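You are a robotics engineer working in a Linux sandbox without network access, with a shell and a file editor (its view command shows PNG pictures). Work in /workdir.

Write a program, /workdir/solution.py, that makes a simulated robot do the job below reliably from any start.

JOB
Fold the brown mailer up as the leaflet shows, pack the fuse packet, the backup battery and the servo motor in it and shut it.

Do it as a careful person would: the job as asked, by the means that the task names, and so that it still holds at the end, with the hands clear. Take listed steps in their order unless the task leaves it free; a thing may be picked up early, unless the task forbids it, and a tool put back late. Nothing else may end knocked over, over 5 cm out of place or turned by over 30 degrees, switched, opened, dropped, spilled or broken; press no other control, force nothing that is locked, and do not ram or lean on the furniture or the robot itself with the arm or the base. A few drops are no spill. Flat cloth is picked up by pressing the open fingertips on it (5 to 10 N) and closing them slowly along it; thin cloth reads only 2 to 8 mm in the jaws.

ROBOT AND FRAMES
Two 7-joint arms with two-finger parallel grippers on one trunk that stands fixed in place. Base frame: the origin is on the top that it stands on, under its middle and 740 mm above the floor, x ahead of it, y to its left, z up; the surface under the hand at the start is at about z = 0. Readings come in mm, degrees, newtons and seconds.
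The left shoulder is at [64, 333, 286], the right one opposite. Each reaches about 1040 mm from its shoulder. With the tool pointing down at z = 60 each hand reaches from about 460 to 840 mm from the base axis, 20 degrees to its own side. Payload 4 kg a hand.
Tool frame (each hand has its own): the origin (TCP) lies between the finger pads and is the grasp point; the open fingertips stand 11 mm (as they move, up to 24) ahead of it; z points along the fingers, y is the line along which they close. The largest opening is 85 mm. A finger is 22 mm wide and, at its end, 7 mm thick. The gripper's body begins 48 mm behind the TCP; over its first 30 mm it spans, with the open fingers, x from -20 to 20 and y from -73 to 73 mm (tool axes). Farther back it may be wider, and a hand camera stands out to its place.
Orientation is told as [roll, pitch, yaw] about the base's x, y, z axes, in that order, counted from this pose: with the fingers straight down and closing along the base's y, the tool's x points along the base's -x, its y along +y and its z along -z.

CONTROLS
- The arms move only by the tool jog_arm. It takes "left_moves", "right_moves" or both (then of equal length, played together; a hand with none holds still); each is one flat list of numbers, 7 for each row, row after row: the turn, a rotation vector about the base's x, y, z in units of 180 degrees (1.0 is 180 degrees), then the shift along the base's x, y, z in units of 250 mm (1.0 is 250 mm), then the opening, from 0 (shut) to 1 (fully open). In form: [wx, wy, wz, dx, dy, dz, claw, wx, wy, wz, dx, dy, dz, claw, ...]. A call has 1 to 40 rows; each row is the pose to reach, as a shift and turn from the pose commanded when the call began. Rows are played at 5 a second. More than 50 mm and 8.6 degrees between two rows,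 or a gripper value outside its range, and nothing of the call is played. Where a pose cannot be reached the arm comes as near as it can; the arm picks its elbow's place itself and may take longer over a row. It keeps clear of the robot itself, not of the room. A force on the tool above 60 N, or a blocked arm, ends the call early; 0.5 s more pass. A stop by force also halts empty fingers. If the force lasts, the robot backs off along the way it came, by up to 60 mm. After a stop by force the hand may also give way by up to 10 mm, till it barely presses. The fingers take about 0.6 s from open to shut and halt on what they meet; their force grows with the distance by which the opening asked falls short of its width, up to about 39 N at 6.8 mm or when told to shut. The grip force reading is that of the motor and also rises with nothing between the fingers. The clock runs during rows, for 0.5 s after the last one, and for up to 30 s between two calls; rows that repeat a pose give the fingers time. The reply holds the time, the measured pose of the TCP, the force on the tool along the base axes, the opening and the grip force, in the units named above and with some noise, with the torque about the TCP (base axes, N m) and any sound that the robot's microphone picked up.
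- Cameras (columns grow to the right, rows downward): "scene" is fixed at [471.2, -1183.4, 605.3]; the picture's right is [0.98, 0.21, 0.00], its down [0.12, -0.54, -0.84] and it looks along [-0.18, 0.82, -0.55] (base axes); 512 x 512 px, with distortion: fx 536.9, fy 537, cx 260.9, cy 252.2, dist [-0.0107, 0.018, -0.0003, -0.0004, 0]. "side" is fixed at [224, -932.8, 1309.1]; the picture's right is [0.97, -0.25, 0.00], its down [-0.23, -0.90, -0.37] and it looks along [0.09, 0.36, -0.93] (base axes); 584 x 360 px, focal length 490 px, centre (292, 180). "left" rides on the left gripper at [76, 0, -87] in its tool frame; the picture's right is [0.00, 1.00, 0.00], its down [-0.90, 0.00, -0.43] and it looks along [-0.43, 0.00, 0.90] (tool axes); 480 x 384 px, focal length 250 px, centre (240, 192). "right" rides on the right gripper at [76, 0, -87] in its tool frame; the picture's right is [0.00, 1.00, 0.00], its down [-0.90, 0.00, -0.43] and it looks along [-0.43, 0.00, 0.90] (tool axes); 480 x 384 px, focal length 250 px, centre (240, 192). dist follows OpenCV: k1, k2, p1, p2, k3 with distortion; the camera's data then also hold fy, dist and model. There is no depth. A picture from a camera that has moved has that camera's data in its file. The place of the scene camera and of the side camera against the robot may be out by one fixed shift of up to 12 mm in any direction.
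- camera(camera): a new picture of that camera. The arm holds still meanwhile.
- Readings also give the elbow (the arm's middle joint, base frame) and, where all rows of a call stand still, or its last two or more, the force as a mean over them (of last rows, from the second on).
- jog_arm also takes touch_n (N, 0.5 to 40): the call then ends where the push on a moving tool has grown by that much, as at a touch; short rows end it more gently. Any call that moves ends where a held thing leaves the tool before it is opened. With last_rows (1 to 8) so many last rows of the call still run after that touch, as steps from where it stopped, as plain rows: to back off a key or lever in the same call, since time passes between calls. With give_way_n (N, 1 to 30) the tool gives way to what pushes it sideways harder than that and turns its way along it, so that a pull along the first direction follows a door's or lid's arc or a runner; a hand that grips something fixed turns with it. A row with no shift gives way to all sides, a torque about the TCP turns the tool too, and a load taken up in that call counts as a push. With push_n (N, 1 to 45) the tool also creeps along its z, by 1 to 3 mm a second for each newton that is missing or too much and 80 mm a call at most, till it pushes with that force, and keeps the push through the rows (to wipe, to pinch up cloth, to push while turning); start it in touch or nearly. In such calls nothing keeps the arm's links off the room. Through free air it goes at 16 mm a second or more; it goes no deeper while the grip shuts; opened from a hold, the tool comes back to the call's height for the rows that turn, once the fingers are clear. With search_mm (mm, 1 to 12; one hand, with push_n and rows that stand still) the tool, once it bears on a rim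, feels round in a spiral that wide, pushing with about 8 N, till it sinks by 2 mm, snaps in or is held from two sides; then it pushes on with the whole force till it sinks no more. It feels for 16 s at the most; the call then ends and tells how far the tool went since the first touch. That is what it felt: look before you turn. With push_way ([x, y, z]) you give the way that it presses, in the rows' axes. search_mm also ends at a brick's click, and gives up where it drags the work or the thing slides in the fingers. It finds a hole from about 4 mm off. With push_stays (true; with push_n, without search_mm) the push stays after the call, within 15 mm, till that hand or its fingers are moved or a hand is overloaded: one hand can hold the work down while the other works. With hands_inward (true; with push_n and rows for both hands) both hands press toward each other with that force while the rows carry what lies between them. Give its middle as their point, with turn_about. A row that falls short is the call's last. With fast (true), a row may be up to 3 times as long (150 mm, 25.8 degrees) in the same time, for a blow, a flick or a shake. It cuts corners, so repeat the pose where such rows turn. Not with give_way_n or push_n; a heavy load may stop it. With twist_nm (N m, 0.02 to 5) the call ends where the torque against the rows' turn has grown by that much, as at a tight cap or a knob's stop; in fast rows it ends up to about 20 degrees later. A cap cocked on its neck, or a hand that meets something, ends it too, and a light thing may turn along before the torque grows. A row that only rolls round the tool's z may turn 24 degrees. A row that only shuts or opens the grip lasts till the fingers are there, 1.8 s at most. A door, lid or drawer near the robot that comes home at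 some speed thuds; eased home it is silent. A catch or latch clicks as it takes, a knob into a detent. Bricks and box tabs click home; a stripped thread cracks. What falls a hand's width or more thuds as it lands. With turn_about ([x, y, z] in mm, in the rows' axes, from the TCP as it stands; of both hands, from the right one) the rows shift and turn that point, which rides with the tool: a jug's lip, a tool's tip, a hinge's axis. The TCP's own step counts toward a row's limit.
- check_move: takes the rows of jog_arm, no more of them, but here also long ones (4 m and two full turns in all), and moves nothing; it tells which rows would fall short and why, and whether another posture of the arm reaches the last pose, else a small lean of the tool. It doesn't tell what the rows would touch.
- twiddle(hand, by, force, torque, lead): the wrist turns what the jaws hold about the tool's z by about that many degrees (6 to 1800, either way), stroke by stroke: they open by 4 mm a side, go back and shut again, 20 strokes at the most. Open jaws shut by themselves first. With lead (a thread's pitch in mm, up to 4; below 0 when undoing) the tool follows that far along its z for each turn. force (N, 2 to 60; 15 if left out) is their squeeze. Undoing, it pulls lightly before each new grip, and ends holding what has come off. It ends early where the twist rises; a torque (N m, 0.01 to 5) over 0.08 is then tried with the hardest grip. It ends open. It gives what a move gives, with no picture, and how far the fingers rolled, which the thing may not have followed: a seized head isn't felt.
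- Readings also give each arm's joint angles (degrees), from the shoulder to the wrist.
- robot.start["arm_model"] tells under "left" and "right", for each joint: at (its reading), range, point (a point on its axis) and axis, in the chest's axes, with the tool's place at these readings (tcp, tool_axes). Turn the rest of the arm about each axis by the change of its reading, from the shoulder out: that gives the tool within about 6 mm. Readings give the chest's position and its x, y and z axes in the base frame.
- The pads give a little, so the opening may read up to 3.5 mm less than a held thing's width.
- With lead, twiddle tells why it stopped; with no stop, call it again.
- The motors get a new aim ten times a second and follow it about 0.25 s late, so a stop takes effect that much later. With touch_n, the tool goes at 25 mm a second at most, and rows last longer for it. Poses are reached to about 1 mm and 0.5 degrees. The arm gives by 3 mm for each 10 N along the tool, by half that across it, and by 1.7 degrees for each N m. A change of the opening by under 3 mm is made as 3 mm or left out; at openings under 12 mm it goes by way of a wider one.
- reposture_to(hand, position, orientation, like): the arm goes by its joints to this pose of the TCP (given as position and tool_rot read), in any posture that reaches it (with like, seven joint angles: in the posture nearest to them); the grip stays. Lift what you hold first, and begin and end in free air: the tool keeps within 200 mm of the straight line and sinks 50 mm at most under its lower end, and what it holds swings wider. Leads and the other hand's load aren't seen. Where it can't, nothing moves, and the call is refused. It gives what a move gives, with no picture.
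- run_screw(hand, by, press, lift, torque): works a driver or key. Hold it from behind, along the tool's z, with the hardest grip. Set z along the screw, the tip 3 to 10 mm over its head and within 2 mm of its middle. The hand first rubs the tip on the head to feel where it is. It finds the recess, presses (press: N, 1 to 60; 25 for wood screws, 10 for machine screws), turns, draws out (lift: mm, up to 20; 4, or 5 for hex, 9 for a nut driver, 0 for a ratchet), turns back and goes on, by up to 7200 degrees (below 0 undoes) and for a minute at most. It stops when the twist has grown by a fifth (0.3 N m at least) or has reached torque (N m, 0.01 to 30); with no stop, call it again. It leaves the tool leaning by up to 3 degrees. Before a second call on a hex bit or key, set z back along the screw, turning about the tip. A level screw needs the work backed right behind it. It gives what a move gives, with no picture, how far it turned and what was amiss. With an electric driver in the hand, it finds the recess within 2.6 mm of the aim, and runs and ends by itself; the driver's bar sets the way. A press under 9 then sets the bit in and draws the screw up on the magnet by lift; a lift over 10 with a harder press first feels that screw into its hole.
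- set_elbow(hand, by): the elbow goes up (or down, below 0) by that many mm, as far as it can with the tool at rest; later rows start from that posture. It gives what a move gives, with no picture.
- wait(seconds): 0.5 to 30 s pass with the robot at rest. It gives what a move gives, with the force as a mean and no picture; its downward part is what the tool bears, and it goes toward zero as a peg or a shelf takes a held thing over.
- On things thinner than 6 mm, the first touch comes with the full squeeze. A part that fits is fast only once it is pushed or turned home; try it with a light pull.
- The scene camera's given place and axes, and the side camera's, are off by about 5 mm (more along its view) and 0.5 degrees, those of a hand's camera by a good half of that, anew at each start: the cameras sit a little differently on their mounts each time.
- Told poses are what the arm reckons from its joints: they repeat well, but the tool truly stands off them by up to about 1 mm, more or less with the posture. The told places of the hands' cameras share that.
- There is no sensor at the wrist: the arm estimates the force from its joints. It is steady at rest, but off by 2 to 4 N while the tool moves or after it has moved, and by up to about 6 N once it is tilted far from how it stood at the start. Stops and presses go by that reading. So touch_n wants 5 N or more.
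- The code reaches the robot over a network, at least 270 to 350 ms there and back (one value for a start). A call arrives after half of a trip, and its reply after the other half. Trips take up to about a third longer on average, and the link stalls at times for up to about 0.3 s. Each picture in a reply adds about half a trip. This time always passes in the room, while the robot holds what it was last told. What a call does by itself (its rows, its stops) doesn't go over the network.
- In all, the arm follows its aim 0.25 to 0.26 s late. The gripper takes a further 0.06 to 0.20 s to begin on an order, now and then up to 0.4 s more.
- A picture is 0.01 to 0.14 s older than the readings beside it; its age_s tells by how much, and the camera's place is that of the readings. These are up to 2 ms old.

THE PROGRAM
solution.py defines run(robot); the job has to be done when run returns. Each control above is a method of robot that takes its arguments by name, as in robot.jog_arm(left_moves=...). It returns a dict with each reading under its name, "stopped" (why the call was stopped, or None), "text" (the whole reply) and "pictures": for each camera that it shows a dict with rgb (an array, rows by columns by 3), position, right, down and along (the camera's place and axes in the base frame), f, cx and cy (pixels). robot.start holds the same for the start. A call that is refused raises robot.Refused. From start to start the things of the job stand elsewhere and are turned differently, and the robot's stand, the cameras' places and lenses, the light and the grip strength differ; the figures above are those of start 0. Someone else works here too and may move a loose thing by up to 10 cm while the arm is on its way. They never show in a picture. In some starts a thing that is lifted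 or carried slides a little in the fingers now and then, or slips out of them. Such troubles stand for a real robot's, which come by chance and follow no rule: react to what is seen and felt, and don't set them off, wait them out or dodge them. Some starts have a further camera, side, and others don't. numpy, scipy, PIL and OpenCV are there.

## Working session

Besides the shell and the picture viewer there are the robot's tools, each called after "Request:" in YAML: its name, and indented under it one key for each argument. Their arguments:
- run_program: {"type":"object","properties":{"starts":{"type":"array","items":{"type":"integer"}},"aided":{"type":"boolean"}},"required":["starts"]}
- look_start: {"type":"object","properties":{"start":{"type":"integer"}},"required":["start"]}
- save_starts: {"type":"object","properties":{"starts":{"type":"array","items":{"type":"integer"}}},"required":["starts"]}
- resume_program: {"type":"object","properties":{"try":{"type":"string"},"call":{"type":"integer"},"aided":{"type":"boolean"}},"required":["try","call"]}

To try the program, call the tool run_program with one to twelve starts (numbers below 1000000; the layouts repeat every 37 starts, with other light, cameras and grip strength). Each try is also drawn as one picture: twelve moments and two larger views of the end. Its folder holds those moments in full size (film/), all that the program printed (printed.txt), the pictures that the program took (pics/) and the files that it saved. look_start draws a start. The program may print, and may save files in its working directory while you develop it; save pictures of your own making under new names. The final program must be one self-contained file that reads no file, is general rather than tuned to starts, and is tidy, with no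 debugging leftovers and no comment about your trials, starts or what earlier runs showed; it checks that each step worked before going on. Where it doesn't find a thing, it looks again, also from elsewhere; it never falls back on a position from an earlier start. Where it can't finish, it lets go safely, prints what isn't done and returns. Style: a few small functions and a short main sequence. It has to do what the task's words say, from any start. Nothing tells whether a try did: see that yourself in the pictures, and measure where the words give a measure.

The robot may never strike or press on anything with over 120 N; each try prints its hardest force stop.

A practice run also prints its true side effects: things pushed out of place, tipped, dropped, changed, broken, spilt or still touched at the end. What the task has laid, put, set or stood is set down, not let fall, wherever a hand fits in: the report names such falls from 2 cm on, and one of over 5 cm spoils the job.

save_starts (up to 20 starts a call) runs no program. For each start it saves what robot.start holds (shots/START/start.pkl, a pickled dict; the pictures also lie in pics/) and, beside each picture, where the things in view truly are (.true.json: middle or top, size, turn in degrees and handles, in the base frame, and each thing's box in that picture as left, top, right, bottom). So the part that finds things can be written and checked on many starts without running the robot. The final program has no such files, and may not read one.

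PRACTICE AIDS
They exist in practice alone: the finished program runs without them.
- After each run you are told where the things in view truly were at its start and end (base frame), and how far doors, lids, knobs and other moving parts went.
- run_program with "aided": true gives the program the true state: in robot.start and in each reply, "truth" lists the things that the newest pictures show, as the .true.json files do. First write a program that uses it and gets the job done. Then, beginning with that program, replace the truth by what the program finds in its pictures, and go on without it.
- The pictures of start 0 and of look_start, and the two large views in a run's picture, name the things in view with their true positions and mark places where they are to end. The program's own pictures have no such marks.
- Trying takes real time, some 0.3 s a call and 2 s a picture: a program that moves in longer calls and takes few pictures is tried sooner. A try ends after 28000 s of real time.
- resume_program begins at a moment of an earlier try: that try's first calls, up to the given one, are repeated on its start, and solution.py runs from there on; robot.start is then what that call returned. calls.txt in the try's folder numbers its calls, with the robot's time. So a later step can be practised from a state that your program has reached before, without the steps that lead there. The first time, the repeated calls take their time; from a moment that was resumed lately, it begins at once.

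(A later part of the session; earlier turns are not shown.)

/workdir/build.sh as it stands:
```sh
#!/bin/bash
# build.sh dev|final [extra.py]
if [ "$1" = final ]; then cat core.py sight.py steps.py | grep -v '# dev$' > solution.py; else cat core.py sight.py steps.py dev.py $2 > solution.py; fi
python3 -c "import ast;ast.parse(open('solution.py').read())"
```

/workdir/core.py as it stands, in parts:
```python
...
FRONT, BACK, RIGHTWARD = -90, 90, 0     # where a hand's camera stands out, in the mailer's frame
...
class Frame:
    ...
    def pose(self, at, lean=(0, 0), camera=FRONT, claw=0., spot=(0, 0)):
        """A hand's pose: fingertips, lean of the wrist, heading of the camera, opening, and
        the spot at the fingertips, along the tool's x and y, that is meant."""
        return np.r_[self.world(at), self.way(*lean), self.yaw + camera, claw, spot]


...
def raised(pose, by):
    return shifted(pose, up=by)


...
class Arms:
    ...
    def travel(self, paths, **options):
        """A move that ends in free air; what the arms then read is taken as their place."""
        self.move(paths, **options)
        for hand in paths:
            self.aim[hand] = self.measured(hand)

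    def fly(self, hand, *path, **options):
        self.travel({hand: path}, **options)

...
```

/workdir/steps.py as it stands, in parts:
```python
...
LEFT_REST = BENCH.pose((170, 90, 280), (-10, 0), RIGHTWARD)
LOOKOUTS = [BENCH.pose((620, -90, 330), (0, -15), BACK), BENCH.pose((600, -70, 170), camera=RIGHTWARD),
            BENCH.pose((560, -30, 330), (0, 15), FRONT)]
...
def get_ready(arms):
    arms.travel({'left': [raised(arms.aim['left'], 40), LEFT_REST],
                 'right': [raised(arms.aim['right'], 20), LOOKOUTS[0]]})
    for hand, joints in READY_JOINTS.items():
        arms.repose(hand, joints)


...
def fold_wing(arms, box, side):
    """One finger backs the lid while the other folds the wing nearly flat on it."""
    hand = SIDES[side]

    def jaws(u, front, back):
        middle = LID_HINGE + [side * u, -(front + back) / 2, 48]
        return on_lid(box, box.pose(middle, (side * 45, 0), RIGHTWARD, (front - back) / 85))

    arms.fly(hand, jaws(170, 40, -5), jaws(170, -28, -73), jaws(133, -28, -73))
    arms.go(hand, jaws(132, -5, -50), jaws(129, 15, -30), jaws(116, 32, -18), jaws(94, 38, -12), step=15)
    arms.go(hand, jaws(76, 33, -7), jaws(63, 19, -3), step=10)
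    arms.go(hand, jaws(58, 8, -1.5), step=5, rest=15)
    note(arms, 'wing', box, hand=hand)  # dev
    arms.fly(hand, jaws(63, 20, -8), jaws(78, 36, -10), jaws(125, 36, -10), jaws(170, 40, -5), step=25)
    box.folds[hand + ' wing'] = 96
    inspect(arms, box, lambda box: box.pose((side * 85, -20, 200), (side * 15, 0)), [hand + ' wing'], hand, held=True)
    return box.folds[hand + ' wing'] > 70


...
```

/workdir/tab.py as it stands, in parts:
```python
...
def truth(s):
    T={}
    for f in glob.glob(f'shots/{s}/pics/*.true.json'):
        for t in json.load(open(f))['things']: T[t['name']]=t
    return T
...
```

```bash
cd /workdir && ls runs/051_start33 runs/052_start23; head -c 600 runs/051_start33/calls.txt; tail -n 30 runs/051_start33/printed.txt | cut -c1-220
```

```text
runs/051_start33:
calls.txt
film
film.png
pics
printed.txt
solution.py

runs/052_start23:
A.pkl
B.pkl
C.pkl
D.pkl
E.pkl
calls.txt
film
film.png
pics
printed.txt
solution.py
1 7.8 s jog_arm
2 9.7 s jog_arm
3 12.2 s jog_arm
4 13.9 s jog_arm
5 16.6 s jog_arm
6 20.4 s jog_arm
7 22.1 s jog_arm
8 26.9 s jog_arm
9 37.8 s wait
10 40.5 s jog_arm
11 45.6 s jog_arm
12 49.6 s jog_arm
13 51.2 s jog_arm
14 52.8 s jog_arm
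15 54.4 s jog_arm
16 55.7 s jog_arm
17 56.2 s camera
18 60.0 s jog_arm
19 61.8 s jog_arm
20 64.0 s jog_arm
21 66.0 s jog_arm
22 67.8 s jog_arm
23 71.1 s jog_arm
24 73.4 s jog_arm
25 75.7 s jog_arm
26 77.5 s jog_arm
27 79.5 s jog_arm
28 81.3 s jog_arm
29 81.7 s camera
30 85.8 s jog_arm
31 88.0 s jog_arm
32 89.4 s jog_arm
33 92.0 s jog_arm
34 104.8 s wait
35 108holds t361 [412, -298, 2] -50.0 back=89 front=90 LFE=90 LIW=99 LOW=90 LWT=80 lid=8 RFE=90 RWT=80 | l [-45 -58  38] F[-1  0  1] gap 2.7
w30 t365 [411, -299, 2] -51.0 tilt 1 front=91 LFE=90 LIW=99 LOW=90 LWT=80 lid=15 RBE=90 RIW=100 RLW=14 ROW=90 RWT=80 | r [129  63 113] F[4 0 0]
w90 t366 [412, -297, 3] -50.0 tilt 1 front=91 LFE=90 LIW=99 LOW=90 LWT=80 lid=12 RBE=90 RIW=98 RLW=92 ROW=90 RWT=81 | r [ 94  42 110] F[ 4 -1  0]
w150 t368 [413, -295, 2] -49.0 front=90 LFE=90 LIW=99 LOW=90 LWT=80 lid=7 RBE=90 RIW=98 RLW=150 ROW=90 RWT=81 | r [ 63  46 111] F[ 3 -1  0] gap 20.4
w170 t372 [412, -296, 2] -49.0 front=90 LFE=90 LIW=99 LOW=90 LWT=80 lid=6 RBE=90 RIW=98 RLW=168 RWT=81 | r [ 58  51 112] F[ 4 -3  0] gap 10.5
wing free t374 [412, -298, 2] -50.0 back=90 front=90 LFE=90 LIW=99 LOW=90 LWT=80 RBE=90 RIW=98 RLW=96 ROW=90 RWT=81
holds t386 [412, -298, 2] -50.0 back=90 front=90 LFE=90 lid=7 RBE=90 RFE=90 RIW=98 RLW=96 ROW=90 RWT=81 | r [ 40 -57  37] F[2 1 0] gap 2.7
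tuck held t393 [412, -298, 2] -50.0 back=90 front=90 lid=6 RBE=90 RFE=90 RIW=98 RLW=96 ROW=90 RWT=81 | l [-60  44 212] F[ 1  3 -1] gap 3.3
tuck t402 [413, -298, 2] -50.0 front=90 LLW=-16 LWT=80 lid=8 RBE=90 RFE=90 RIW=98 RLW=96 ROW=90 RWT=81 tuck=126 | l [-60  21 150] F[ 0 -1  1] gap 3.3
tuck free t411 [413, -298, 2] -50.0 back=89 front=90 LFE=90 LLW=-4 lid=7 RBE=90 RFE=90 RIW=98 RLW=96 ROW=90 RWT=81
w30 t415 [411, -298, 2] -49.0 front=90 LIW=99 LLW=24 LOW=90 LWT=80 RBE=90 RFE=90 RIW=98 RLW=96 ROW=90 RWT=81 | l [-129   63  113] F[-2  6  0]
w90 t416 [413, -299, 2] -50.0 front=90 LIW=99 LLW=92 LOW=90 LWT=80 RBE=90 RFE=90 RIW=98 RLW=96 ROW=90 RWT=81 | l [-95  41 111] F[-3  3 -1]
w150 t418 [414, -299, 2] -51.0 front=90 LIW=99 LLW=148 LOW=90 LWT=80 lid=7 RFE=90 RIW=98 ROW=90 RWT=81 tuck=68 | l [-64  46 111] F[-5 -1  0] gap 20.4
w170 t422 [413, -298, 2] -50.0 front=90 LIW=99 LLW=170 LOW=90 LWT=80 lid=6 RFE=90 RIW=98 ROW=90 RWT=81 tuck=68 | l [-58  51 112] F[-3  1  0] gap 9.3
wing free t425 [412, -298, 2] -50.0 back=90 front=90 LLW=97 LWT=80 lid=6 RBE=90 RFE=90 RIW=98 RLW=96 ROW=90 RWT=81
rim t435 [413, -298, 2] -50.0 front=90 LFE=90 LIW=99 LLW=97 LOW=90 LWT=80 RBE=90 RFE=90 RIW=98 ROW=90 RWT=81 | l [-103   15   62] F[-1  4 19]
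     resync right [ 0.7 -0.1 -1.6  0.1  0.4 -0.4  0.   0.   0. ]
over t439 [413, -298, 2] -50.0 back=90 front=90 LFE=90 LIW=99 LLW=97 LOW=90 LWT=80 lid=6 RLW=96 RWT=81 tuck=68 | r [ 26  67 229] F[ 1 -1  0]
hooked t442 [413, -298, 2] -50.0 back=90 front=90 LFE=90 LIW=99 LLW=97 LOW=90 LWT=80 lid=13 RLW=96 RWT=81 tuck=110 | r [ 25  46 155] F[0 0 3]
t35 t444 [413, -298, 2] -50.0 back=91 front=90 LFE=90 LIW=99 LLW=97 LOW=90 LWT=80 lid=29 RLW=96 RWT=81 tuck=113 | r [ 25  17 132] F[2 1 6]
t55 t446 [413, -298, 2] -50.0 front=90 LFE=90 LIW=99 LLW=97 LOW=90 LWT=80 lid=50 RIW=98 RLW=96 RWT=81 tuck=115 | r [ 25   9 104] F[ 2 -2  5]
t67 t447 [413, -298, 2] -50.0 front=90 LFE=90 LIW=99 LLW=97 LOW=90 LWT=80 lid=63 RIW=98 RLW=96 RWT=81 tuck=116 | r [25  3 92] F[ 1 -1  2]
t78 t450 [412, -300, 2] -51.0 front=89 LFE=90 LIW=99 LLW=97 LOW=90 LWT=80 lid=76 RFE=90 RLW=96 RWT=81 tuck=100 | r [ 25 -28  85] F[2 4 2]
t90 t453 [412, -300, 2] -51.0 front=89 LFE=90 LIW=99 LLW=97 LOW=90 LWT=80 lid=90 RFE=90 RLW=96 RWT=81 tuck=90 | r [ 25 -35  66] F[2 0 2]
t94 t456 [412, -300, 2] -51.0 front=89 LFE=90 LIW=99 LLW=97 LOW=90 LWT=80 lid=91 RFE=90 RLW=96 RWT=81 tuck=88 | r [ 25 -34  62] F[0 0 9]
off t459 [412, -300, 2] -51.0 back=91 front=89 LFE=90 LIW=99 LLW=97 LOW=90 LWT=80 lid=91 RLW=96 RWT=81 tuck=88 | r [ 24 -12 127] F[ 0  0 -1]
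     resync left [-0.6  1.5  5.1  0.7 -1.   0.   0.   0.   0. ]
end t472 [412, -300, 2] -51.0 back=91 front=89 LOW=90 LWT=80 lid=91 RFE=90 RIW=98 RLW=96 ROW=90 RWT=81 tuck=88
```

```bash
cd /workdir && python3 - <<'E'
s=open('steps.py').read()
old="""    box.folds[hand + ' wing'] = 96
"""
new="""    box.folds[hand + ' wing'] = 96
    arms.fly(hand, box.pose((side * 170, 20, 170), (side * 42, -side * 14), RIGHTWARD),
             box.pose((side * 170, 0, 200), (side * 14, -side * 4), RIGHTWARD))
"""
assert old in s
open('steps.py','w').write(s.replace(old,new))
E
./build.sh dev && time python3 allfake.py 23 v | tail -34 | cut -c1-190
```

```text
[173 t=480 after pinch] r: J4 49..69 J5 -25..-24 J6 93..103 J7 -28..-19 gap (93, 20, 32) low 70 self 299
[174 t=481 after pinch] r: J4 71..75 J5 -26..-25 J6 90..92 J7 -19..-19 gap (95, 20, 32) low 70 self 291
[175 t=486 after pinch] r: J4 75..75 J5 -27..-26 J6 90..90 J7 -19..-19 gap (93, 20, 32) low 70 self 291
[176 t=488 after wing] r: J4 47..75 J5 -27..-25 J6 90..106 J7 -21..-18 gap (93, 20, 32) low 70 self 291
[177 t=490 after wing] r: J4 52..78 J5 -28..-13 J6 80..105 J7 -26..-19 gap (106, 20, 33) low 70 self 304
[178 t=494 after wing] r: J4 79..92 J5 -13..-12 J6 76..79 J7 -119..-33 gap (84, 12, 0) low 70 self 227
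[179 t=499 after inspect] l: J4 78..109 J5 3..32 J6 25..37 J7 -25..40 gap (84, 12, 0) low 67 self 227
[180 t=502 after inspect] r: J4 83..91 J5 -11..-4 J6 75..76 J7 -112..-25 gap (131, 12, 37) low 160 self 234
[181 t=504 after inspect] r: J4 94..126 J5 -4..2 J6 25..66 J7 -46..-27 gap (131, 12, 37) low 71 self 181
[182 t=506 after inspect] r: J4 126..126 J5 2..2 J6 25..25 J7 -46..-46 gap (131, 12, 37) low 74 self 181
[183 t=511 after pinch] l: J4 110..137 J5 -23..31 J6 -92..23 J7 -32..35 gap (67, 0, 11) low 74 self 181
[184 t=512 after pinch] l: J4 128..128 J5 -19..-19 J6 -89..-89 J7 -7..-7 gap (94, 0, 11) low 74 self 181
[185 t=520 after pinch] l: J4 124..128 J5 -24..-20 J6 -96..-89 J7 -2..127 gap (69, 0, 11) low 65 self 181
[186 t=524 after tuck] l: J4 124..125 J5 -22..-19 J6 -98..-97 J7 85..125 gap (69, 4, 11) low 68 self 181
[187 t=528 after tuck] l: J4 122..136 J5 -72..-20 J6 -105..-19 J7 44..84 gap (67, 0, 10) low 74 self 181
[188 t=530 after tuck] l: J4 124..131 J5 -62..-34 J6 -33..-23 J7 29..44 gap (149, 0, 10) low 74 self 181
[189 t=533 after tuck] l: J4 115..124 J5 -50..-37 J6 -26..-22 J7 32..39 gap (101, 0, 10) low 74 self 181
[190 t=534 after tuck] l: J4 110..114 J5 -53..-51 J6 -21..-18 J7 40..44 gap (90, 2, 10) low 74 self 181
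[191 t=539 after tuck] l: J4 109..110 J5 -56..-53 J6 -20..-18 J7 44..48 gap (91, 2, 10) low 74 self 181
[192 t=541 after wing] l: J4 110..128 J5 -56..-49 J6 -33..-20 J7 34..47 gap (89, 2, 10) low 74 self 181
[193 t=543 after wing] l: J4 90..128 J5 -40..-9 J6 -25..50 J7 -6..28 gap (112, 12, 20) low 74 self 181
[194 t=547 after wing] l: J4 70..89 J5 -6..10 J6 50..58 J7 -2..69 gap (61, 7, 19) low 74 self 181
[195 t=551 after inspect] l: J4 74..104 J5 11..24 J6 25..55 J7 75..122 gap (72, 7, 18) low 74 self 181
[196 t=552 after inspect] l: J4 95..95 J5 22..22 J6 24..24 J7 122..122 gap (94, 7, 10) low 74 self 181
[197 t=554 after inspect] l: J4 96..97 J5 21..22 J6 21..23 J7 122..123 gap (96, 7, 10) low 74 self 181
[198 t=558 after inspect] r: J4 96..138 J5 -18..5 J6 5..69 J7 -60..-7 gap (98, 7, 10) low 68 self 137
[199 t=561 after inspect] r: J4 97..105 J5 4..4 J6 56..67 J7 -60..-58 gap (97, 11, 10) low 86 self 240
[200 t=564 after hooked] r: J4 111..135 J5 -31..0 J6 14..49 J7 -53..-8 gap (90, 10, 10) low 86 self 154
[201 t=567 after t67] r: J4 125..133 J5 -28..-3 J6 18..34 J7 -42..-12 gap (93, 7, 10) low 86 self 157
[202 t=572 after t67] r: J4 126..128 J5 -3..-1 J6 27..33 J7 -45..-43 gap (88, 7, 10) low 86 self 173
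[203 t=575 after pressed] r: J4 120..127 J5 -1..-0 J6 28..43 J7 -48..-45 gap (89, 7, 10) low 86 self 174
[204 t=582 after pressed] l: J4 95..102 J5 5..19 J6 25..68 J7 -32..125 gap (93, 10, 10) low 110 self 193
[205 t=584 after pressed] r: J4 79..113 J5 -11..-4 J6 49..79 J7 -39..-24 gap (178, 15, 31) low 141 self 215
   t 584
real	0m7.228s
user	0m7.355s
sys	0m0.063s
```

```bash
cd /workdir && (timeout 560 python3 allfake.py > allfake.out 2>&1; grep -v '^   t' allfake.out | cut -c1-200 | head -90)
```

```text
== 0 [321.0, -348.0] 25.0
== 1 [245.0, -408.0] -59.0
== 2 [230.0, -425.0] -40.0
== 3 [330.0, -442.0] -62.0
== 4 [225.0, -430.0] -64.0
== 5 [290.0, -469.0] -39.0
== 6 [333.0, -456.0] -7.0
== 7 [287.0, -407.0] -14.0
== 8 [239.0, -465.0] -50.0
== 9 [307.0, -325.0] 74.0
== 10 [251.0, -466.0] -28.0
== 11 [296.0, -397.0] -71.0
== 12 [271.0, -450.0] -71.0
== 13 [239.0, -376.0] -50.0
== 14 [242.0, -384.0] -37.0
== 15 [276.0, -401.0] -35.0
== 16 [234.0, -447.0] -56.0
== 17 [399.0, -441.0] 44.0
[1 t=8 after ] l: J4 6..100 J5 -2..6 J6 64..117 J7 -33..140  <<<<< SHORT [4. 1.] r: J4 77..95 J5 -15..-4 J6 78..80 J7 -139..90 gap (199, 15, 32) low 312 self 241
== 18 [350.0, -473.0] -28.0
== 19 [269.0, -439.0] -44.0
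== 20 [237.0, -415.0] -39.0
== 21 [245.0, -422.0] -63.0
== 22 [256.0, -378.0] -34.0
== 23 [223.0, -398.0] -44.0
== 24 [335.0, -355.0] 25.0
== 25 [328.0, -403.0] 15.0
== 26 [321.0, -451.0] -46.0
== 27 [250.0, -416.0] -73.0
== 28 [250.0, -396.0] -22.0
== 29 [288.0, -367.0] -17.0
== 30 [275.0, -420.0] -44.0
== 31 [228.0, -396.0] -50.0
== 32 [275.0, -456.0] -42.0
== 33 [318.0, -444.0] -69.0
== 34 [260.0, -393.0] -45.0
== 35 [311.0, -368.0] 79.0
== 36 [311.0, -337.0] 26.0
```

```bash
cd /workdir && python3 - <<'E'
import pickle,numpy as np,tab
L=[];R=[]
for s in range(37):
    d=pickle.load(open(f'shots/{s}/start.pkl','rb')); L.append(d['left_position']); R.append(d['right_position'])
L=np.array(L);R=np.array(R); print(L.min(0),L.max(0),R.min(0),R.max(0)); print(L[17],R[17]); print(tab.truth(17)['leaflet'])
E
```

```text
[368.7 -95.7 234.4] [543.3  -1.2 341.4] [ 206.7 -781.6  235.3] [ 493.2 -443.7  342.5]
[537.3 -78.9 315.9] [ 473.6 -579.9  279.6]
{'name': 'leaflet', 'centre': [547.0, -81.0, 133.0], 'size': [420.0, 193.0, 265.0], 'yaw': -44.0, 'tilt': 0, 'foot_top_z': [0.0, 265.0], 'box': [115, 0, 480, 384]}
```

```bash
cd /workdir && python3 - <<'E'
s=open('steps.py').read()
old="""    arms.travel({'left': [raised(arms.aim['left'], 40), LEFT_REST],
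                 'right': [raised(arms.aim['right'], 20), LOOKOUTS[0]]})
"""
new="""    arms.travel({'left': [LEFT_REST], 'right': [LOOKOUTS[0]]})
"""
assert old in s
open('steps.py','w').write(s.replace(old,new))
E
./build.sh dev && python3 allfake.py 17 0 | cut -c1-190
```

```text
== 17 [399.0, -441.0] 44.0
   t 542
== 0 [321.0, -348.0] 25.0
   t 581
```

Request:
run_program:
  starts: [33,23,35,8]
  aided: true

```text
start 33: the program ran to its end; ended at 38 s after 14 calls; force stops 0; side effects: spares mailer is still touched; picture: runs/053_start33/film.png
truly, at the start (base frame, mm): brown mailer middle [318.0, -444.0, 2.0], turned -69.0 degrees; fuse packet middle [503.0, -657.0, 9.0], turned -113.0 degrees; brown mailer inside top [322.0, -442.0, 3.0], turned -69.0 degrees; backup battery middle [641.0, -555.0, 9.0], turned -105.0 degrees; servo motor middle [449.0, -722.0, 9.0], turned 118.0 degrees; leaflet middle [607.0, -165.0, 133.0], turned -42.0 degrees; brown mailer right back ear middle [443.0, -526.0, 2.0], turned to 0.0 degrees (shut 90.0, open 0.0); brown mailer right lid wing middle [523.0, -485.0, 2.0], turned to 0.0 degrees (shut 90.0, open 0.0); brown mailer right outer wall middle [364.0, -565.0, 2.0], turned to -0.0 degrees (shut 90.0, open 0.0); brown mailer back wall middle [402.0, -412.0, 2.0], turned to -0.0 degrees (shut 90.0, open 0.0); brown mailer right wall top middle [376.0, -598.0, 2.0], turned to 0.0 degrees (shut 90.0, open 0.0); brown mailer lid middle [484.0, -382.0, 2.0], turned to -0.0 degrees (shut 90.0, open 0.0); brown mailer right inner wall middle [388.0, -630.0, 2.0], turned to 0.0 degrees (shut 90.0, open 0.0); brown mailer right front ear middle [278.0, -587.0, 2.0], turned to -0.0 degrees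 (shut 90.0, open 0.0); brown mailer tuck flap middle [562.0, -352.0, 2.0], turned to -0.0 degrees (shut 90.0, open 0.0); brown mailer front wall middle [235.0, -475.0, 2.0], turned to 0.0 degrees (shut 90.0, open 0.0)
truly, at the end (base frame, mm): brown mailer middle [318.0, -444.0, 2.0], turned -69.0 degrees; fuse packet middle [503.0, -657.0, 9.0], turned -113.0 degrees; brown mailer inside top [322.0, -443.0, 3.0], turned -69.0 degrees; backup battery middle [641.0, -555.0, 9.0], turned -105.0 degrees; servo motor middle [449.0, -722.0, 9.0], turned 118.0 degrees; brown mailer back wall middle [402.0, -413.0, 2.0], turned to 0.0 degrees (shut 90.0, open 0.0); brown mailer right front ear middle [279.0, -588.0, 2.0], turned to 0.0 degrees (shut 90.0, open 0.0); brown mailer front wall middle [235.0, -475.0, 2.0], turned to 0.0 degrees (shut 90.0, open 0.0); brown mailer right back ear middle [443.0, -526.0, 2.0], turned to 0.0 degrees (shut 90.0, open 0.0); brown mailer right outer wall middle [364.0, -566.0, 2.0], turned to 0.0 degrees (shut 90.0, open 0.0); brown mailer left back ear middle [358.0, -300.0, 2.0], turned to 0.0 degrees (shut 90.0, open 0.0); brown mailer lid middle [484.0, -382.0, 2.0], turned to 0.0 degrees (shut 90.0, open 0.0); brown mailer left outer wall middle [273.0, -322.0, 2.0], turned to 0.0 degrees (shut 90.0, open 0.0); brown mailer right wall top middle [376.0, -598.0, 2.0], turned to -0.0 degrees (shut 90.0, open 0.0); brown mailer right lid wing middle [523.0, -485.0, 2.0], turned to 0.0 degrees (shut 90.0, open 0.0); brown mailer left wall top middle [261.0, -290.0, 2.0], turned to -0.0 degrees (shut 90.0, open 0.0)
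truly, parts that move: brown mailer right back ear turns from 90 (shut) to 0 (open) degrees: 0 at the start, 0 to 0 on the way, 0 at the end; brown mailer right lid wing turns from 90 (shut) to 0 (open) degrees: 0 at the start, 0 to 0 on the way, 0 at the end; brown mailer right outer wall turns from 90 (shut) to 0 (open) degrees: -0 at the start, -0 to -0 on the way, 0 at the end; brown mailer back wall turns from 90 (shut) to 0 (open) degrees: -0 at the start, -0 to -0 on the way, 0 at the end; brown mailer right wall top turns from 90 (shut) to 0 (open) degrees: 0 at the start, 0 to 0 on the way, -0 at the end; brown mailer lid turns from 90 (shut) to 0 (open) degrees: -0 at the start, -0 to -0 on the way, 0 at the end; brown mailer right inner wall turns from 90 (shut) to 0 (open) degrees: 0 at the start, 0 to 0 on the way, 0 at the end; brown mailer right front ear turns from 90 (shut) to 0 (open) degrees: -0 at the start, -0 to -0 on the way, 0 at the end
Not done: there was nothing to hold down

start 23: the program ran to its end; ended at 284 s after 123 calls; force stops 0; side effects: spares mailer front is still touched; picture: runs/053_start23/film.png
truly, at the start (base frame, mm): brown mailer middle [223.0, -398.0, 2.0], turned -44.0 degrees; fuse packet middle [377.0, -708.0, 9.0], turned 135.0 degrees; brown mailer inside top [226.0, -395.0, 3.0], turned -44.0 degrees; backup battery middle [550.0, -539.0, 9.0], turned 103.0 degrees; servo motor middle [444.0, -617.0, 9.0], turned 150.0 degrees; leaflet middle [597.0, -165.0, 133.0], turned -52.0 degrees; brown mailer right inner wall middle [366.0, -537.0, 2.0], turned to 0.0 degrees (shut 90.0, open 0.0); brown mailer right wall top middle [341.0, -513.0, 2.0], turned to 0.0 degrees (shut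 90.0, open 0.0); brown mailer right outer wall middle [316.0, -489.0, 2.0], turned to -0.0 degrees (shut 90.0, open 0.0); brown mailer right back ear middle [371.0, -419.0, 2.0], turned to 0.0 degrees (shut 90.0, open 0.0); brown mailer right front ear middle [248.0, -545.0, 2.0], turned to -0.0 degrees (shut 90.0, open 0.0); brown mailer right lid wing middle [426.0, -348.0, 2.0], turned to 0.0 degrees (shut 90.0, open 0.0); brown mailer tuck flap middle [405.0, -212.0, 2.0], turned to -0.0 degrees (shut 90.0, open 0.0); brown mailer back wall middle [286.0, -334.0, 2.0], turned to -0.0 degrees (shut 90.0, open 0.0); brown mailer front wall middle [161.0, -461.0, 2.0], turned to 0.0 degrees (shut 90.0, open 0.0); brown mailer lid middle [346.0, -272.0, 2.0], turned to -0.0 degrees (shut 90.0, open 0.0)
truly, at the end (base frame, mm): brown mailer middle [386.0, -335.0, 2.0], turned -55.0 degrees; fuse packet middle [421.0, -711.0, 9.0], turned 45.0 degrees; brown mailer inside top [389.0, -333.0, 3.0], turned -55.0 degrees; backup battery middle [571.0, -560.0, 9.0], turned 45.0 degrees; servo motor middle [484.0, -646.0, 9.0], turned 49.0 degrees; brown mailer right front ear middle [408.0, -467.0, 32.0], turned to -0.7 degrees (shut 90.0, open 0.0); brown mailer front wall middle [339.0, -369.0, 33.0], turned to 89.6 degrees (shut 90.0, open 0.0); brown mailer right outer wall middle [461.0, -442.0, 2.0], turned to 0.0 degrees (shut 90.0, open 0.0); brown mailer right wall top middle [481.0, -470.0, 2.0], turned to 0.2 degrees (shut 90.0, open 0.0); brown mailer right back ear middle [510.0, -394.0, 31.0], turned to -12.7 degrees (shut 90.0, open 0.0); brown mailer right lid wing middle [504.0, -387.0, 120.0], turned to 1.1 degrees (shut 90.0, open 0.0); brown mailer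 back wall middle [437.0, -300.0, 33.0], turned to 81.6 degrees (shut 90.0, open 0.0); brown mailer right inner wall middle [501.0, -498.0, 2.0], turned to 0.0 degrees (shut 90.0, open 0.0); brown mailer lid middle [441.0, -296.0, 120.0], turned to 7.9 degrees (shut 90.0, open 0.0); brown mailer left lid wing middle [378.0, -206.0, 120.0], turned to -0.4 degrees (shut 90.0, open 0.0); brown mailer left front ear middle [302.0, -273.0, 32.0], turned to 81.2 degrees (shut 90.0, open 0.0)
truly, parts that move: brown mailer right inner wall turns from 90 (shut) to 0 (open) degrees: 0 at the start, 0 to 0 on the way, 0 at the end; brown mailer right wall top turns from 90 (shut) to 0 (open) degrees: 0 at the start, 0 to 0.3 on the way, 0.2 at the end; brown mailer right outer wall turns from 90 (shut) to 0 (open) degrees: -0 at the start, -0 to 2.6 on the way, 0 at the end; brown mailer right back ear turns from 90 (shut) to 0 (open) degrees: 0 at the start, -27.8 to 2.3 on the way, -12.7 at the end; brown mailer right front ear turns from 90 (shut) to 0 (open) degrees: -0 at the start, -8.6 to -0 on the way, -0.7 at the end; brown mailer right lid wing turns from 90 (shut) to 0 (open) degrees: 0 at the start, 0 to 1.4 on the way, 1.1 at the end; brown mailer tuck flap turns from 90 (shut) to 0 (open) degrees: -0 at the start, -0 to 8.5 on the way, 1.2 at the end; brown mailer back wall turns from 90 (shut) to 0 (open) degrees: -0 at the start, -0 to 147.9 on the way, 81.6 at the end
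Not done: the mailer does not look as it should

start 35: the program ran to its end; ended at 234 s after 97 calls; force stops 0; side effects: spares mailer flap is still touched; spares mailer left side is still touched; picture: runs/053_start35/film.png
truly, at the start (base frame, mm): brown mailer middle [311.0, -368.0, 2.0], turned 79.0 degrees; fuse packet middle [536.0, -481.0, 9.0], turned -110.0 degrees; brown mailer inside top [307.0, -368.0, 3.0], turned 79.0 degrees; backup battery middle [640.0, -520.0, 9.0], turned 40.0 degrees; servo motor middle [411.0, -607.0, 9.0], turned -174.0 degrees; leaflet middle [618.0, -188.0, 133.0], turned -49.0 degrees; brown mailer left front ear middle [373.0, -504.0, 2.0], turned to -0.0 degrees (shut 90.0, open 0.0); model arm hand middle [820.0, -681.0, 270.0], turned to -0.0 degrees (shut -15.0, open 90.0); model arm forearm middle [820.0, -670.0, 213.0], turned to -0.0 degrees (shut -15.0, open 95.0); brown mailer front wall middle [398.0, -386.0, 2.0], turned to 0.0 degrees (shut 90.0, open 0.0); brown mailer left wall top middle [279.0, -530.0, 2.0], turned to 0.0 degrees (shut 90.0, open 0.0); brown mailer left inner wall middle [272.0, -564.0, 2.0], turned to 0.0 degrees (shut 90.0, open 0.0); brown mailer left outer wall middle [286.0, -496.0, 2.0], turned to -0.0 degrees (shut 90.0, open 0.0); model arm upper link middle [820.0, -660.0, 129.0], turned to -0.0 degrees (shut -15.0, open 55.0); brown mailer right inner wall middle [350.0, -173.0, 2.0], turned to 0.0 degrees (shut 90.0, open 0.0); brown mailer right wall top middle [343.0, -207.0, 2.0], turned to 0.0 degrees (shut 90.0, open 0.0)
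truly, at the end (base frame, mm): brown mailer middle [262.0, -447.0, 3.0], turned -71.0 degrees; fuse packet middle [567.0, -563.0, 9.0], turned -135.0 degrees; brown mailer inside top [265.0, -446.0, 4.0], turned -71.0 degrees; backup battery middle [640.0, -520.0, 9.0], turned 40.0 degrees; servo motor middle [507.0, -625.0, 9.0], turned -133.0 degrees; brown mailer left wall top middle [207.0, -292.0, 2.0], turned to 1.2 degrees (shut 90.0, open 0.0); brown mailer left outer wall middle [219.0, -325.0, 2.0], turned to -1.0 degrees (shut 90.0, open 0.0); brown mailer tuck flap middle [507.0, -362.0, 15.0], turned to 0.3 degrees (shut 90.0, open 0.0); brown mailer left inner wall middle [196.0, -259.0, 2.0], turned to 0.3 degrees (shut 90.0, open 0.0); brown mailer left front ear middle [164.0, -354.0, 33.0], turned to -0.6 degrees (shut 90.0, open 0.0); brown mailer left back ear middle [305.0, -305.0, 2.0], turned to 0.1 degrees (shut 90.0, open 0.0); brown mailer lid middle [428.0, -389.0, 7.0], turned to 6.7 degrees (shut 90.0, open 0.0); brown mailer left lid wing middle [392.0, -285.0, 7.0], turned to 0.1 degrees (shut 90.0, open 0.0); brown mailer front wall middle [204.0, -467.0, 34.0], turned to 83.8 degrees (shut 90.0, open 0.0); leaflet middle [618.0, -188.0, 133.0], turned -49.0 degrees; brown mailer back wall middle [346.0, -418.0, 2.0], turned to -1.0 degrees (shut 90.0, open 0.0)
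truly, parts that move: brown mailer left front ear turns from 90 (shut) to 0 (open) degrees: -0 at the start, -13.4 to -0 on the way, -0.6 at the end; model arm hand turns from -15 (shut) to 90 (open) degrees: -0 at the start, -0 to -0 on the way, -0 at the end; model arm forearm turns from -15 (shut) to 95 (open) degrees: -0 at the start, -0 to -0 on the way, -0 at the end; brown mailer front wall turns from 90 (shut) to 0 (open) degrees: 0 at the start, 0 to 141.4 on the way, 83.8 at the end; brown mailer left wall top turns from 90 (shut) to 0 (open) degrees: 0 at the start, 0 to 1.3 on the way, 1.2 at the end; brown mailer left inner wall turns from 90 (shut) to 0 (open) degrees: 0 at the start, -0.1 to 0.3 on the way, 0.3 at the end; brown mailer left outer wall turns from 90 (shut) to 0 (open) degrees: -0 at the start, -1.4 to 0.1 on the way, -1 at the end; model arm upper link turns from -15 (shut) to 55 (open) degrees: -0 at the start, -0 to -0 on the way, -0 at the end
Not done: there was nothing to hold down

start 8: the program ran to its end; ended at 323 s after 142 calls; force stops 0; side effects: spares mailer front is still touched; picture: runs/053_start8/film.png
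truly, at the start (base frame, mm): brown mailer middle [239.0, -465.0, 2.0], turned -50.0 degrees; fuse packet middle [456.0, -642.0, 9.0], turned -134.0 degrees; brown mailer inside top [242.0, -462.0, 3.0], turned -50.0 degrees; backup battery middle [614.0, -422.0, 9.0], turned 25.0 degrees; servo motor middle [533.0, -494.0, 9.0], turned -96.0 degrees; brown mailer right lid wing middle [445.0, -437.0, 2.0], turned to 0.0 degrees (shut 90.0, open 0.0); brown mailer right back ear middle [383.0, -502.0, 2.0], turned to 0.0 degrees (shut 90.0, open 0.0); brown mailer lid middle [375.0, -352.0, 2.0], turned to -0.0 degrees (shut 90.0, open 0.0); brown mailer back wall middle [307.0, -408.0, 2.0], turned to -0.0 degrees (shut 90.0, open 0.0); brown mailer tuck flap middle [439.0, -299.0, 2.0], turned to -0.0 degrees (shut 90.0, open 0.0); brown mailer right outer wall middle [322.0, -565.0, 2.0], turned to -0.0 degrees (shut 90.0, open 0.0); brown mailer right wall top middle [344.0, -592.0, 2.0], turned to 0.0 degrees (shut 90.0, open 0.0); brown mailer right inner wall middle [366.0, -618.0, 2.0], turned to 0.0 degrees (shut 90.0, open 0.0); pink cloth middle [146.0, -24.0, 17.0], its own corners [[87.0, -79.0, 1.0], [165.0, -61.0, 1.0], [229.0, 74.0, 1.0], [116.0, 59.0, 6.0]], 26% lying open; brown mailer left lid wing middle [305.0, -267.0, 2.0], turned to 0.0 degrees (shut 90.0, open 0.0); leaflet middle [640.0, -208.0, 133.0], turned -42.0 degrees
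truly, at the end (base frame, mm): brown mailer middle [386.0, -335.0, 3.0], turned -55.0 degrees; fuse packet middle [471.0, -660.0, 9.0], turned -135.0 degrees; brown mailer inside top [389.0, -333.0, 4.0], turned -55.0 degrees; backup battery middle [664.0, -468.0, 9.0], turned 45.0 degrees; servo motor middle [579.0, -556.0, 9.0], turned -135.0 degrees; brown mailer left front ear middle [303.0, -273.0, 34.0], turned to 84.0 degrees (shut 90.0, open 0.0); brown mailer front wall middle [338.0, -368.0, 35.0], turned to 89.0 degrees (shut 90.0, open 0.0); brown mailer left outer wall middle [311.0, -228.0, 3.0], turned to 0.1 degrees (shut 90.0, open 0.0); brown mailer left back ear middle [359.0, -233.0, 35.0], turned to 82.4 degrees (shut 90.0, open 0.0); brown mailer left wall top middle [291.0, -200.0, 3.0], turned to 1.0 degrees (shut 90.0, open 0.0); brown mailer left lid wing middle [376.0, -207.0, 120.0], turned to -0.3 degrees (shut 90.0, open 0.0); brown mailer back wall middle [436.0, -299.0, 33.0], turned to 82.9 degrees (shut 90.0, open 0.0); brown mailer left inner wall middle [272.0, -172.0, 3.0], turned to 0.0 degrees (shut 90.0, open 0.0); brown mailer lid middle [439.0, -297.0, 120.0], turned to 8.9 degrees (shut 90.0, open 0.0); brown mailer right lid wing middle [502.0, -388.0, 120.0], turned to 0.6 degrees (shut 90.0, open 0.0); brown mailer right front ear middle [417.0, -437.0, 34.0], turned to 74.7 degrees (shut 90.0, open 0.0)
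truly, parts that move: brown mailer right lid wing turns from 90 (shut) to 0 (open) degrees: 0 at the start, 0 to 1.3 on the way, 0.6 at the end; brown mailer right back ear turns from 90 (shut) to 0 (open) degrees: 0 at the start, -26.9 to 145.1 on the way, 80.1 at the end; brown mailer lid turns from 90 (shut) to 0 (open) degrees: -0 at the start, -0.1 to 21.1 on the way, 8.9 at the end; brown mailer back wall turns from 90 (shut) to 0 (open) degrees: -0 at the start, -0 to 147.3 on the way, 82.9 at the end; brown mailer tuck flap turns from 90 (shut) to 0 (open) degrees: -0 at the start, -0 to 8.4 on the way, 1.2 at the end; brown mailer right outer wall turns from 90 (shut) to 0 (open) degrees: -0 at the start, -0 to 2.5 on the way, 0.4 at the end; brown mailer right wall top turns from 90 (shut) to 0 (open) degrees: 0 at the start, 0 to 0.2 on the way, 0.2 at the end; brown mailer right inner wall turns from 90 (shut) to 0 (open) degrees: 0 at the start, 0 to 0 on the way, 0 at the end
Not done: the mailer does not look as it should
```

```bash
cd /workdir; for s in 33 23; do echo == $s; cut -c1-230 runs/053_start$s/log.txt; done
```

```text
== 33
#9 t20 survey err[ 2.6 -1.4  0.6] share=0.94 mount=[-0.  -0.2 -0.1  2.2  1.5 -5.9  0.1] | 
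#9 t20 locate err[2.9 1.4 1. ] name=fuse packet score=0.71
#9 t20 locate err[-1.6 -4.9  0. ] name=backup battery score=0.65
#9 t20 locate err[-2.8  7.5  1. ] name=servo motor score=0.8
#11 t27 inspect err[ 2.2 -0.9  0.7] share=0.8 | 
end
== 23
#9 t21 survey err[-0.3  0.3  0.4] share=0.89 mount=[ 0.1  0.1  0.1 -1.5  2.7 -7.2  0.1] | 
#9 t21 locate err[-1.6  0.1  0. ] name=fuse packet score=0.74
#9 t21 locate err[-1.3 -3.1  1. ] name=backup battery score=0.73
#9 t21 locate err[ 0.9  5.8 -3. ] name=servo motor score=0.77
#11 t28 sight err[-0.1 -1.3  0. ] name=fuse packet score=0.64
#14 t34 gripped name=fuse packet gap=36.0
   #16 jog_arm ["stopped in row 7 (right hand): the force on the tool changed by as much as was asked; the commanded pose now lies on the row's line, as far along as the tool got"]
#16 t40 set name=fuse packet gap=36.0 z=4.72
#21 t47 sight err[ 2.3 -0.8  1. ] name=backup battery score=0.77
#24 t53 gripped name=backup battery gap=32.8
   #26 jog_arm ["stopped in row 7 (right hand): the force on the tool changed by as much as was asked; the commanded pose now lies on the row's line, as far along as the tool got"]
#26 t58 set name=backup battery gap=32.8 z=5.3
#31 t66 sight err[-0.7  6.2  0. ] name=servo motor score=0.79
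#34 t73 gripped name=servo motor gap=41.2
   #36 jog_arm ["stopped in row 7 (right hand): the force on the tool changed by as much as was asked; the commanded pose now lies on the row's line, as far along as the tool got"]
#36 t80 set name=servo motor gap=41.2 z=6.19
#41 t87 locate err[-0.5 -2.2  0. ] name=fuse packet score=0.72
#41 t87 locate err[ 3.6 -1.3  3. ] name=backup battery score=0.6
#41 t87 locate err[0.3 7.4 4. ] name=servo motor score=0.8
#43 t92 inspect err[0.5 0.7 0.5] share=0.86 | 
   #45 jog_arm ["stopped in row 4 (right hand): the force on the tool changed by as much as was asked; the commanded pose now lies on the row's line, as far along as the tool got"]
#46 t99 dragged err[-18.9  -1.8   2.5] short=54.62 | 
#49 t102 inspect err[1.2 0.8 0.1] share=0.89 | 
   #51 jog_arm ["stopped in row 4 (right hand): the force on the tool changed by as much as was asked; the commanded pose now lies on the row's line, as far along as the tool got"]
#52 t108 dragged err[-7.8  0.6  1.1] short=15.94 | 
#55 t111 inspect err[ 0.6  0.8 -0.3] share=0.86 | 
   #57 jog_arm ["stopped in row 4 (right hand): the force on the tool changed by as much as was asked; the commanded pose now lies on the row's line, as far along as the tool got"]
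#58 t117 dragged err[-3.9  1.4  0.7] short=6.53 | 
#61 t120 inspect err[-0.1  1.1  0.4] share=0.83 | 
   #64 jog_arm ["stopped in row 4 (left hand): the force on the tool changed by as much as was asked; the commanded pose now lies on the row's line, as far along as the tool got"]
   #66 jog_arm ["stopped in row 3 (right hand): the force on the tool changed by as much as was asked; the commanded pose now lies on the row's line, as far along as the tool got"]
#67 t137 edge err[2.8 2.4 1.4]  |  | r [  74 -116    0] F[  1 -15  -2] gap 0.0 J3 22
#68 t141 lifted err[2.8 2.4 1.4]  | front=47 | r [ 73 -97  46] F[  0 -11   7] gap 0.0 J3 35
#71 t158 over err[ 3.5 -1.6  1.4]  | front=139 LFE=-9 RFE=-9
#75 t169 inspect err[ 0.6 -0.2  0.1] share=0.89 front=80.41 | front=82
#77 t173 pinch gap=2.8 | front=90
#82 t179 inspect err[ 0.1 -0.  -0.1] share=0.83 front=80.48 | front=82
   #84 jog_arm ["stopped in row 4 (left hand): the force on the tool changed by as much as was asked; the commanded pose now lies on the row's line, as far along as the tool got"]
   #86 jog_arm ["stopped in row 4 (right hand): the force on the tool changed by as much as was asked; the commanded pose now lies on the row's line, as far along as the tool got"]
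#88 t195 c25 err[ 0.7 -1.3 -0.1]  | back=6 front=82 lid=23 tuck=8 | r [-38 260  97] F[ 2 10  3] gap 52.0 J3 18
#90 t202 p110 err[ 0.3 -2.2 -0.1]  | back=98 front=82 lid=19 tuck=4 | r [-41 -22 194] F[-2  0  1] gap 50.8 J3 32
#95 t225 over err[ 0.9 -3.5 -1.1]  | back=148 front=82 LBE=-28 lid=8 RBE=-28
#100 t236 inspect err[-0.4  0.4 -0.1] share=0.79 back=86.68 lid=11.09 | LBE=-13 lid=8 RBE=-13
#102 t241 pinch gap=2.8 | back=86 front=90 lid=8 RBE=-13
#107 t248 inspect err[-0.8  0.7  0.8] share=0.69 lid=5.48 | lid=8 RBE=-13
#109 t253 pinch gap=2.8 | back=84 front=90 RBE=-13
#111 t262 ear err[ 0.8 -0.5  0.8]  | back=80 front=90 LBE=-13 LFE=150 | l [-67 -30  10] F[-1  0  2] gap 0.0 J3 24
#114 t272 ear err[ 1.2  1.7 -0.2]  | back=83 front=89 LBE=145 LFE=83 | l [-67  30  10] F[-2 -2  1] gap 0.0 J3 37
#117 t277 inspect err[ 1.8 -4.2 -2.3] share=0.52 left front ear=85.0 left back ear=85.0 | back=82 front=90 LFE=81 lid=8 RBE=-13
#119 t279 inspect err[ 1.5 -4.  -2.3] share=0.58 left front ear=85.0 left back ear=85.0 | back=82 front=90 LFE=81 lid=8 RBE=-13
#121 t281 inspect err[ 1.7 -4.2 -2.3] share=0.52 left front ear=85.0 left back ear=85.0 | back=82 front=90 LFE=81 lid=8 RBE=-13
#123 t283 inspect err[ 1.6 -3.8 -2.2] share=0.56 left front ear=85.0 left back ear=85.0 | back=82 front=90 LFE=81 lid=8 RBE=-13
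end
```

```bash
cd /workdir && for s in 35 8; do echo == $s; grep -v -e ' locate' runs/053_start$s/log.txt | cut -c1-200; done
```

```text
== 35
#9 t20 survey err[0.4 2.1 0.2] share=0.91 mount=[ 0.  -0.2 -0.  -0.6  0.1 -0.9 -0.1] | 
#11 t26 sight err[ 1.3 -3.3  1. ] name=fuse packet score=0.71
#14 t32 gripped name=fuse packet gap=36.0
   #16 jog_arm ["stopped in row 7 (right hand): the force on the tool changed by as much as was asked; the commanded pose now lies on the row's line, as far along as the tool got"]
#16 t37 set name=fuse packet gap=36.0 z=4.73
#21 t43 sight err[-3.4 -5.   0. ] name=servo motor score=0.76
#24 t50 gripped name=servo motor gap=32.4
#28 t53 sight err[-3.1 -5.2  2. ] name=servo motor score=0.79
#30 t56 sight err[-3.2 -6.2  2. ] name=servo motor score=0.76
#33 t62 gripped name=servo motor gap=41.6
   #35 jog_arm ["stopped in row 7 (right hand): the force on the tool changed by as much as was asked; the commanded pose now lies on the row's line, as far along as the tool got"]
#35 t66 set name=servo motor gap=41.6 z=4.22
#42 t77 sight err[-2.4 -5.2  0. ] name=servo motor score=0.79
#45 t83 gripped name=servo motor gap=41.2
   #47 jog_arm ["stopped in row 7 (right hand): the force on the tool changed by as much as was asked; the commanded pose now lies on the row's line, as far along as the tool got"]
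#47 t87 set name=servo motor gap=41.2 z=4.61
#54 t102 inspect err[1.1 1.5 0.4] share=0.78 | 
   #57 jog_arm ["stopped in row 4 (left hand): the force on the tool changed by as much as was asked; the commanded pose now lies on the row's line, as far along as the tool got"]
#60 t119 edge err[-1.9  0.9 -0.6]  | front=2 | r [ -72 -119    3] F[  0 -16  -1] gap 0.0 J3 7
#61 t123 lifted err[-1.9  0.9 -0.6]  | front=51 | r [-72 -96  50] F[ -3 -12   6] gap 0.0 J3 9
#64 t141 over err[-1.9  0.  -0.6]  | front=141 LFE=-13 RFE=-13
#68 t152 inspect err[0.3 1.  0.1] share=0.82 front=82.6 | front=84
#70 t156 pinch gap=2.8 | front=90
#75 t166 inspect err[-0.5 -2.7  0.1] share=0.84 front=82.05 | front=84
   #77 jog_arm ["stopped in row 4 (left hand): the force on the tool changed by as much as was asked; the commanded pose now lies on the row's line, as far along as the tool got"]
   #79 jog_arm ["stopped in row 4 (right hand): the force on the tool changed by as much as was asked; the commanded pose now lies on the row's line, as far along as the tool got"]
#81 t182 c25 err[ 0.1 -4.   0.1]  | back=11 front=84 lid=17 tuck=7 | r [-39 260  97] F[2 6 0] gap 52.0 J3 28
#83 t190 p110 err[-0.6 -5.9  0.1]  | front=84 lid=14 | r [-39 -20 195] F[ 0 -1 -1] gap 51.2 J3 40
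#88 t213 over err[-0.3 -4.9  0.1]  | front=84 lid=14
#93 t225 inspect err[  40.4 -140.6   45.8] share=0.06 back=89.39 lid=12.25 | front=84
#95 t227 inspect err[-1.4 -2.4 -0.2] share=0.87 back=3.31 lid=9.33 | 
end
== 8
#9 t21 survey err[1.1 0.8 0.3] share=0.91 mount=[-0.1 -0.3 -0.1  1.4 -1.6 -3.5 -0. ] | 
#11 t28 sight err[-1.8  0.5  1. ] name=fuse packet score=0.76
#14 t33 gripped name=fuse packet gap=36.0
   #16 jog_arm ["stopped in row 7 (right hand): the force on the tool changed by as much as was asked; the commanded pose now lies on the row's line, as far along as the tool got"]
#16 t37 set name=fuse packet gap=36.0 z=4.56
#21 t43 sight err[ 3.1 -0.3  1. ] name=backup battery score=0.75
#24 t49 gripped name=backup battery gap=32.8
   #26 jog_arm ["stopped in row 7 (right hand): the force on the tool changed by as much as was asked; the commanded pose now lies on the row's line, as far along as the tool got"]
#26 t53 set name=backup battery gap=32.8 z=7.72
#31 t59 sight err[ 0.2 -9.4  0. ] name=servo motor score=0.82
#34 t65 gripped name=servo motor gap=41.2
   #36 jog_arm ["stopped in row 7 (right hand): the force on the tool changed by as much as was asked; the commanded pose now lies on the row's line, as far along as the tool got"]
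#36 t69 set name=servo motor gap=41.2 z=5.5
#43 t80 sight err[ 0.6 -8.7  1. ] name=servo motor score=0.82
#46 t86 gripped name=servo motor gap=41.2
   #48 jog_arm ["stopped in row 7 (right hand): the force on the tool changed by as much as was asked; the commanded pose now lies on the row's line, as far along as the tool got"]
#48 t89 set name=servo motor gap=41.2 z=5.4
#55 t100 sight err[ 0.4 -8.1  0. ] name=servo motor score=0.82
#58 t107 gripped name=servo motor gap=40.8
   #60 jog_arm ["stopped in row 7 (right hand): the force on the tool changed by as much as was asked; the commanded pose now lies on the row's line, as far along as the tool got"]
#60 t110 set name=servo motor gap=36.0 z=10.01
#67 t122 inspect err[1.1 1.3 0.4] share=0.9 | 
   #70 jog_arm ["stopped in row 4 (left hand): the force on the tool changed by as much as was asked; the commanded pose now lies on the row's line, as far along as the tool got"]
#73 t140 edge err[3.7 4.4 2.4]  |  | r [  76 -113    0] F[  5 -16   1] gap 0.0 J3 18
#74 t143 lifted err[3.7 4.4 2.4]  | front=52 | r [ 74 -90  45] F[ 3 -7  3] gap 0.0 J3 29
#77 t160 over err[ 4.4 -2.4  2.4]  | front=140 LFE=-10 RFE=-10
#81 t172 inspect err[1.2 0.  0.3] share=0.9 front=81.59 | front=83
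#83 t176 pinch gap=2.8 | front=90
#88 t182 inspect err[ 0.6  0.6 -0.2] share=0.9 front=81.67 | front=83
   #90 jog_arm ["stopped in row 4 (left hand): the force on the tool changed by as much as was asked; the commanded pose now lies on the row's line, as far along as the tool got"]
   #92 jog_arm ["stopped in row 4 (right hand): the force on the tool changed by as much as was asked; the commanded pose now lies on the row's line, as far along as the tool got"]
#94 t197 c25 err[ 1.6  0.2 -0.2]  | back=8 front=83 lid=21 tuck=8 | r [-39 261  97] F[2 8 2] gap 53.6 J3 8
#96 t205 p110 err[ 0.9 -1.7 -0.2]  | back=96 front=83 lid=21 tuck=4 | r [-40 -20 194] F[-1  3  1] gap 51.6 J3 24
#101 t228 over err[ 0.5 -2.6 -1.2]  | back=147 front=82 LBE=-27 lid=9 RBE=-27
#106 t239 inspect err[0.  2.3 0.1] share=0.8 back=86.26 lid=11.31 | LBE=-12 lid=9 RBE=-12
#108 t243 pinch gap=2.8 | back=86 front=90 lid=9 RBE=-12
#113 t251 inspect err[-0.8  0.9  0.1] share=0.7 lid=5.6 | lid=9 RBE=-12
#115 t255 pinch gap=2.8 | back=82 front=90 RBE=-12
#117 t264 ear err[-0.8  0.9  0.1]  | back=80 front=89 LBE=-12 LFE=152 | l [-67 -30   9] F[0 1 2] gap 0.0 J3 26
#120 t274 ear err[-0.2  1.7  0.1]  | back=83 front=89 LBE=149 LFE=84 | l [-67  30  10] F[ 0 -1  1] gap 0.0 J3 36
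#123 t279 inspect err[-0.2 -5.1 -1.8] share=0.6 left front ear=85.0 left back ear=85.0 | back=81 front=89 LFE=84 lid=9 RBE=-12
#125 t281 inspect err[-1. -5. -2.] share=0.62 left front ear=85.0 left back ear=85.0 | back=81 front=89 LFE=84 lid=9 RBE=-12
#127 t289 pinch gap=3.2 | back=81 front=89 LBE=82 LFE=84 RBE=-12
#130 t301 ear err[-0.8  0.9  0.1] tilt 1  | back=80 front=89 LBE=82 LFE=84 RBE=-12 RFE=153 | r [ 67 -31  10] F[0 1 0] gap 0.0 J3 41
#133 t311 ear err[-1.   2.3  0.1] tilt 1  | back=84 front=89 LBE=82 LFE=84 RBE=145 RFE=84 | r [66 30 10] F[2 0 2] gap 0.0 J3 29
#136 t316 inspect err[ 0.2 -4.7  2. ] tilt 1 share=0.58 right front ear=85.0 right back ear=85.0 | back=83 front=89 LBE=82 LFE=84 lid=9 RFE=75
#138 t318 inspect err[ 0.  -5.   1.9] tilt 1 share=0.57 right front ear=85.0 right back ear=85.0 | back=83 front=89 LBE=82 LFE=84 lid=9 RFE=75
#140 t320 inspect err[-0.1 -5.2  1.9] tilt 1 share=0.54 right front ear=85.0 right back ear=85.0 | back=83 front=89 LBE=82 LFE=84 lid=9 RFE=75
#142 t322 inspect err[ 0.5 -4.7  1.9] tilt 1 share=0.59 right front ear=85.0 right back ear=85.0 | back=83 front=89 LBE=82 LFE=84 lid=9 RFE=75
end
```

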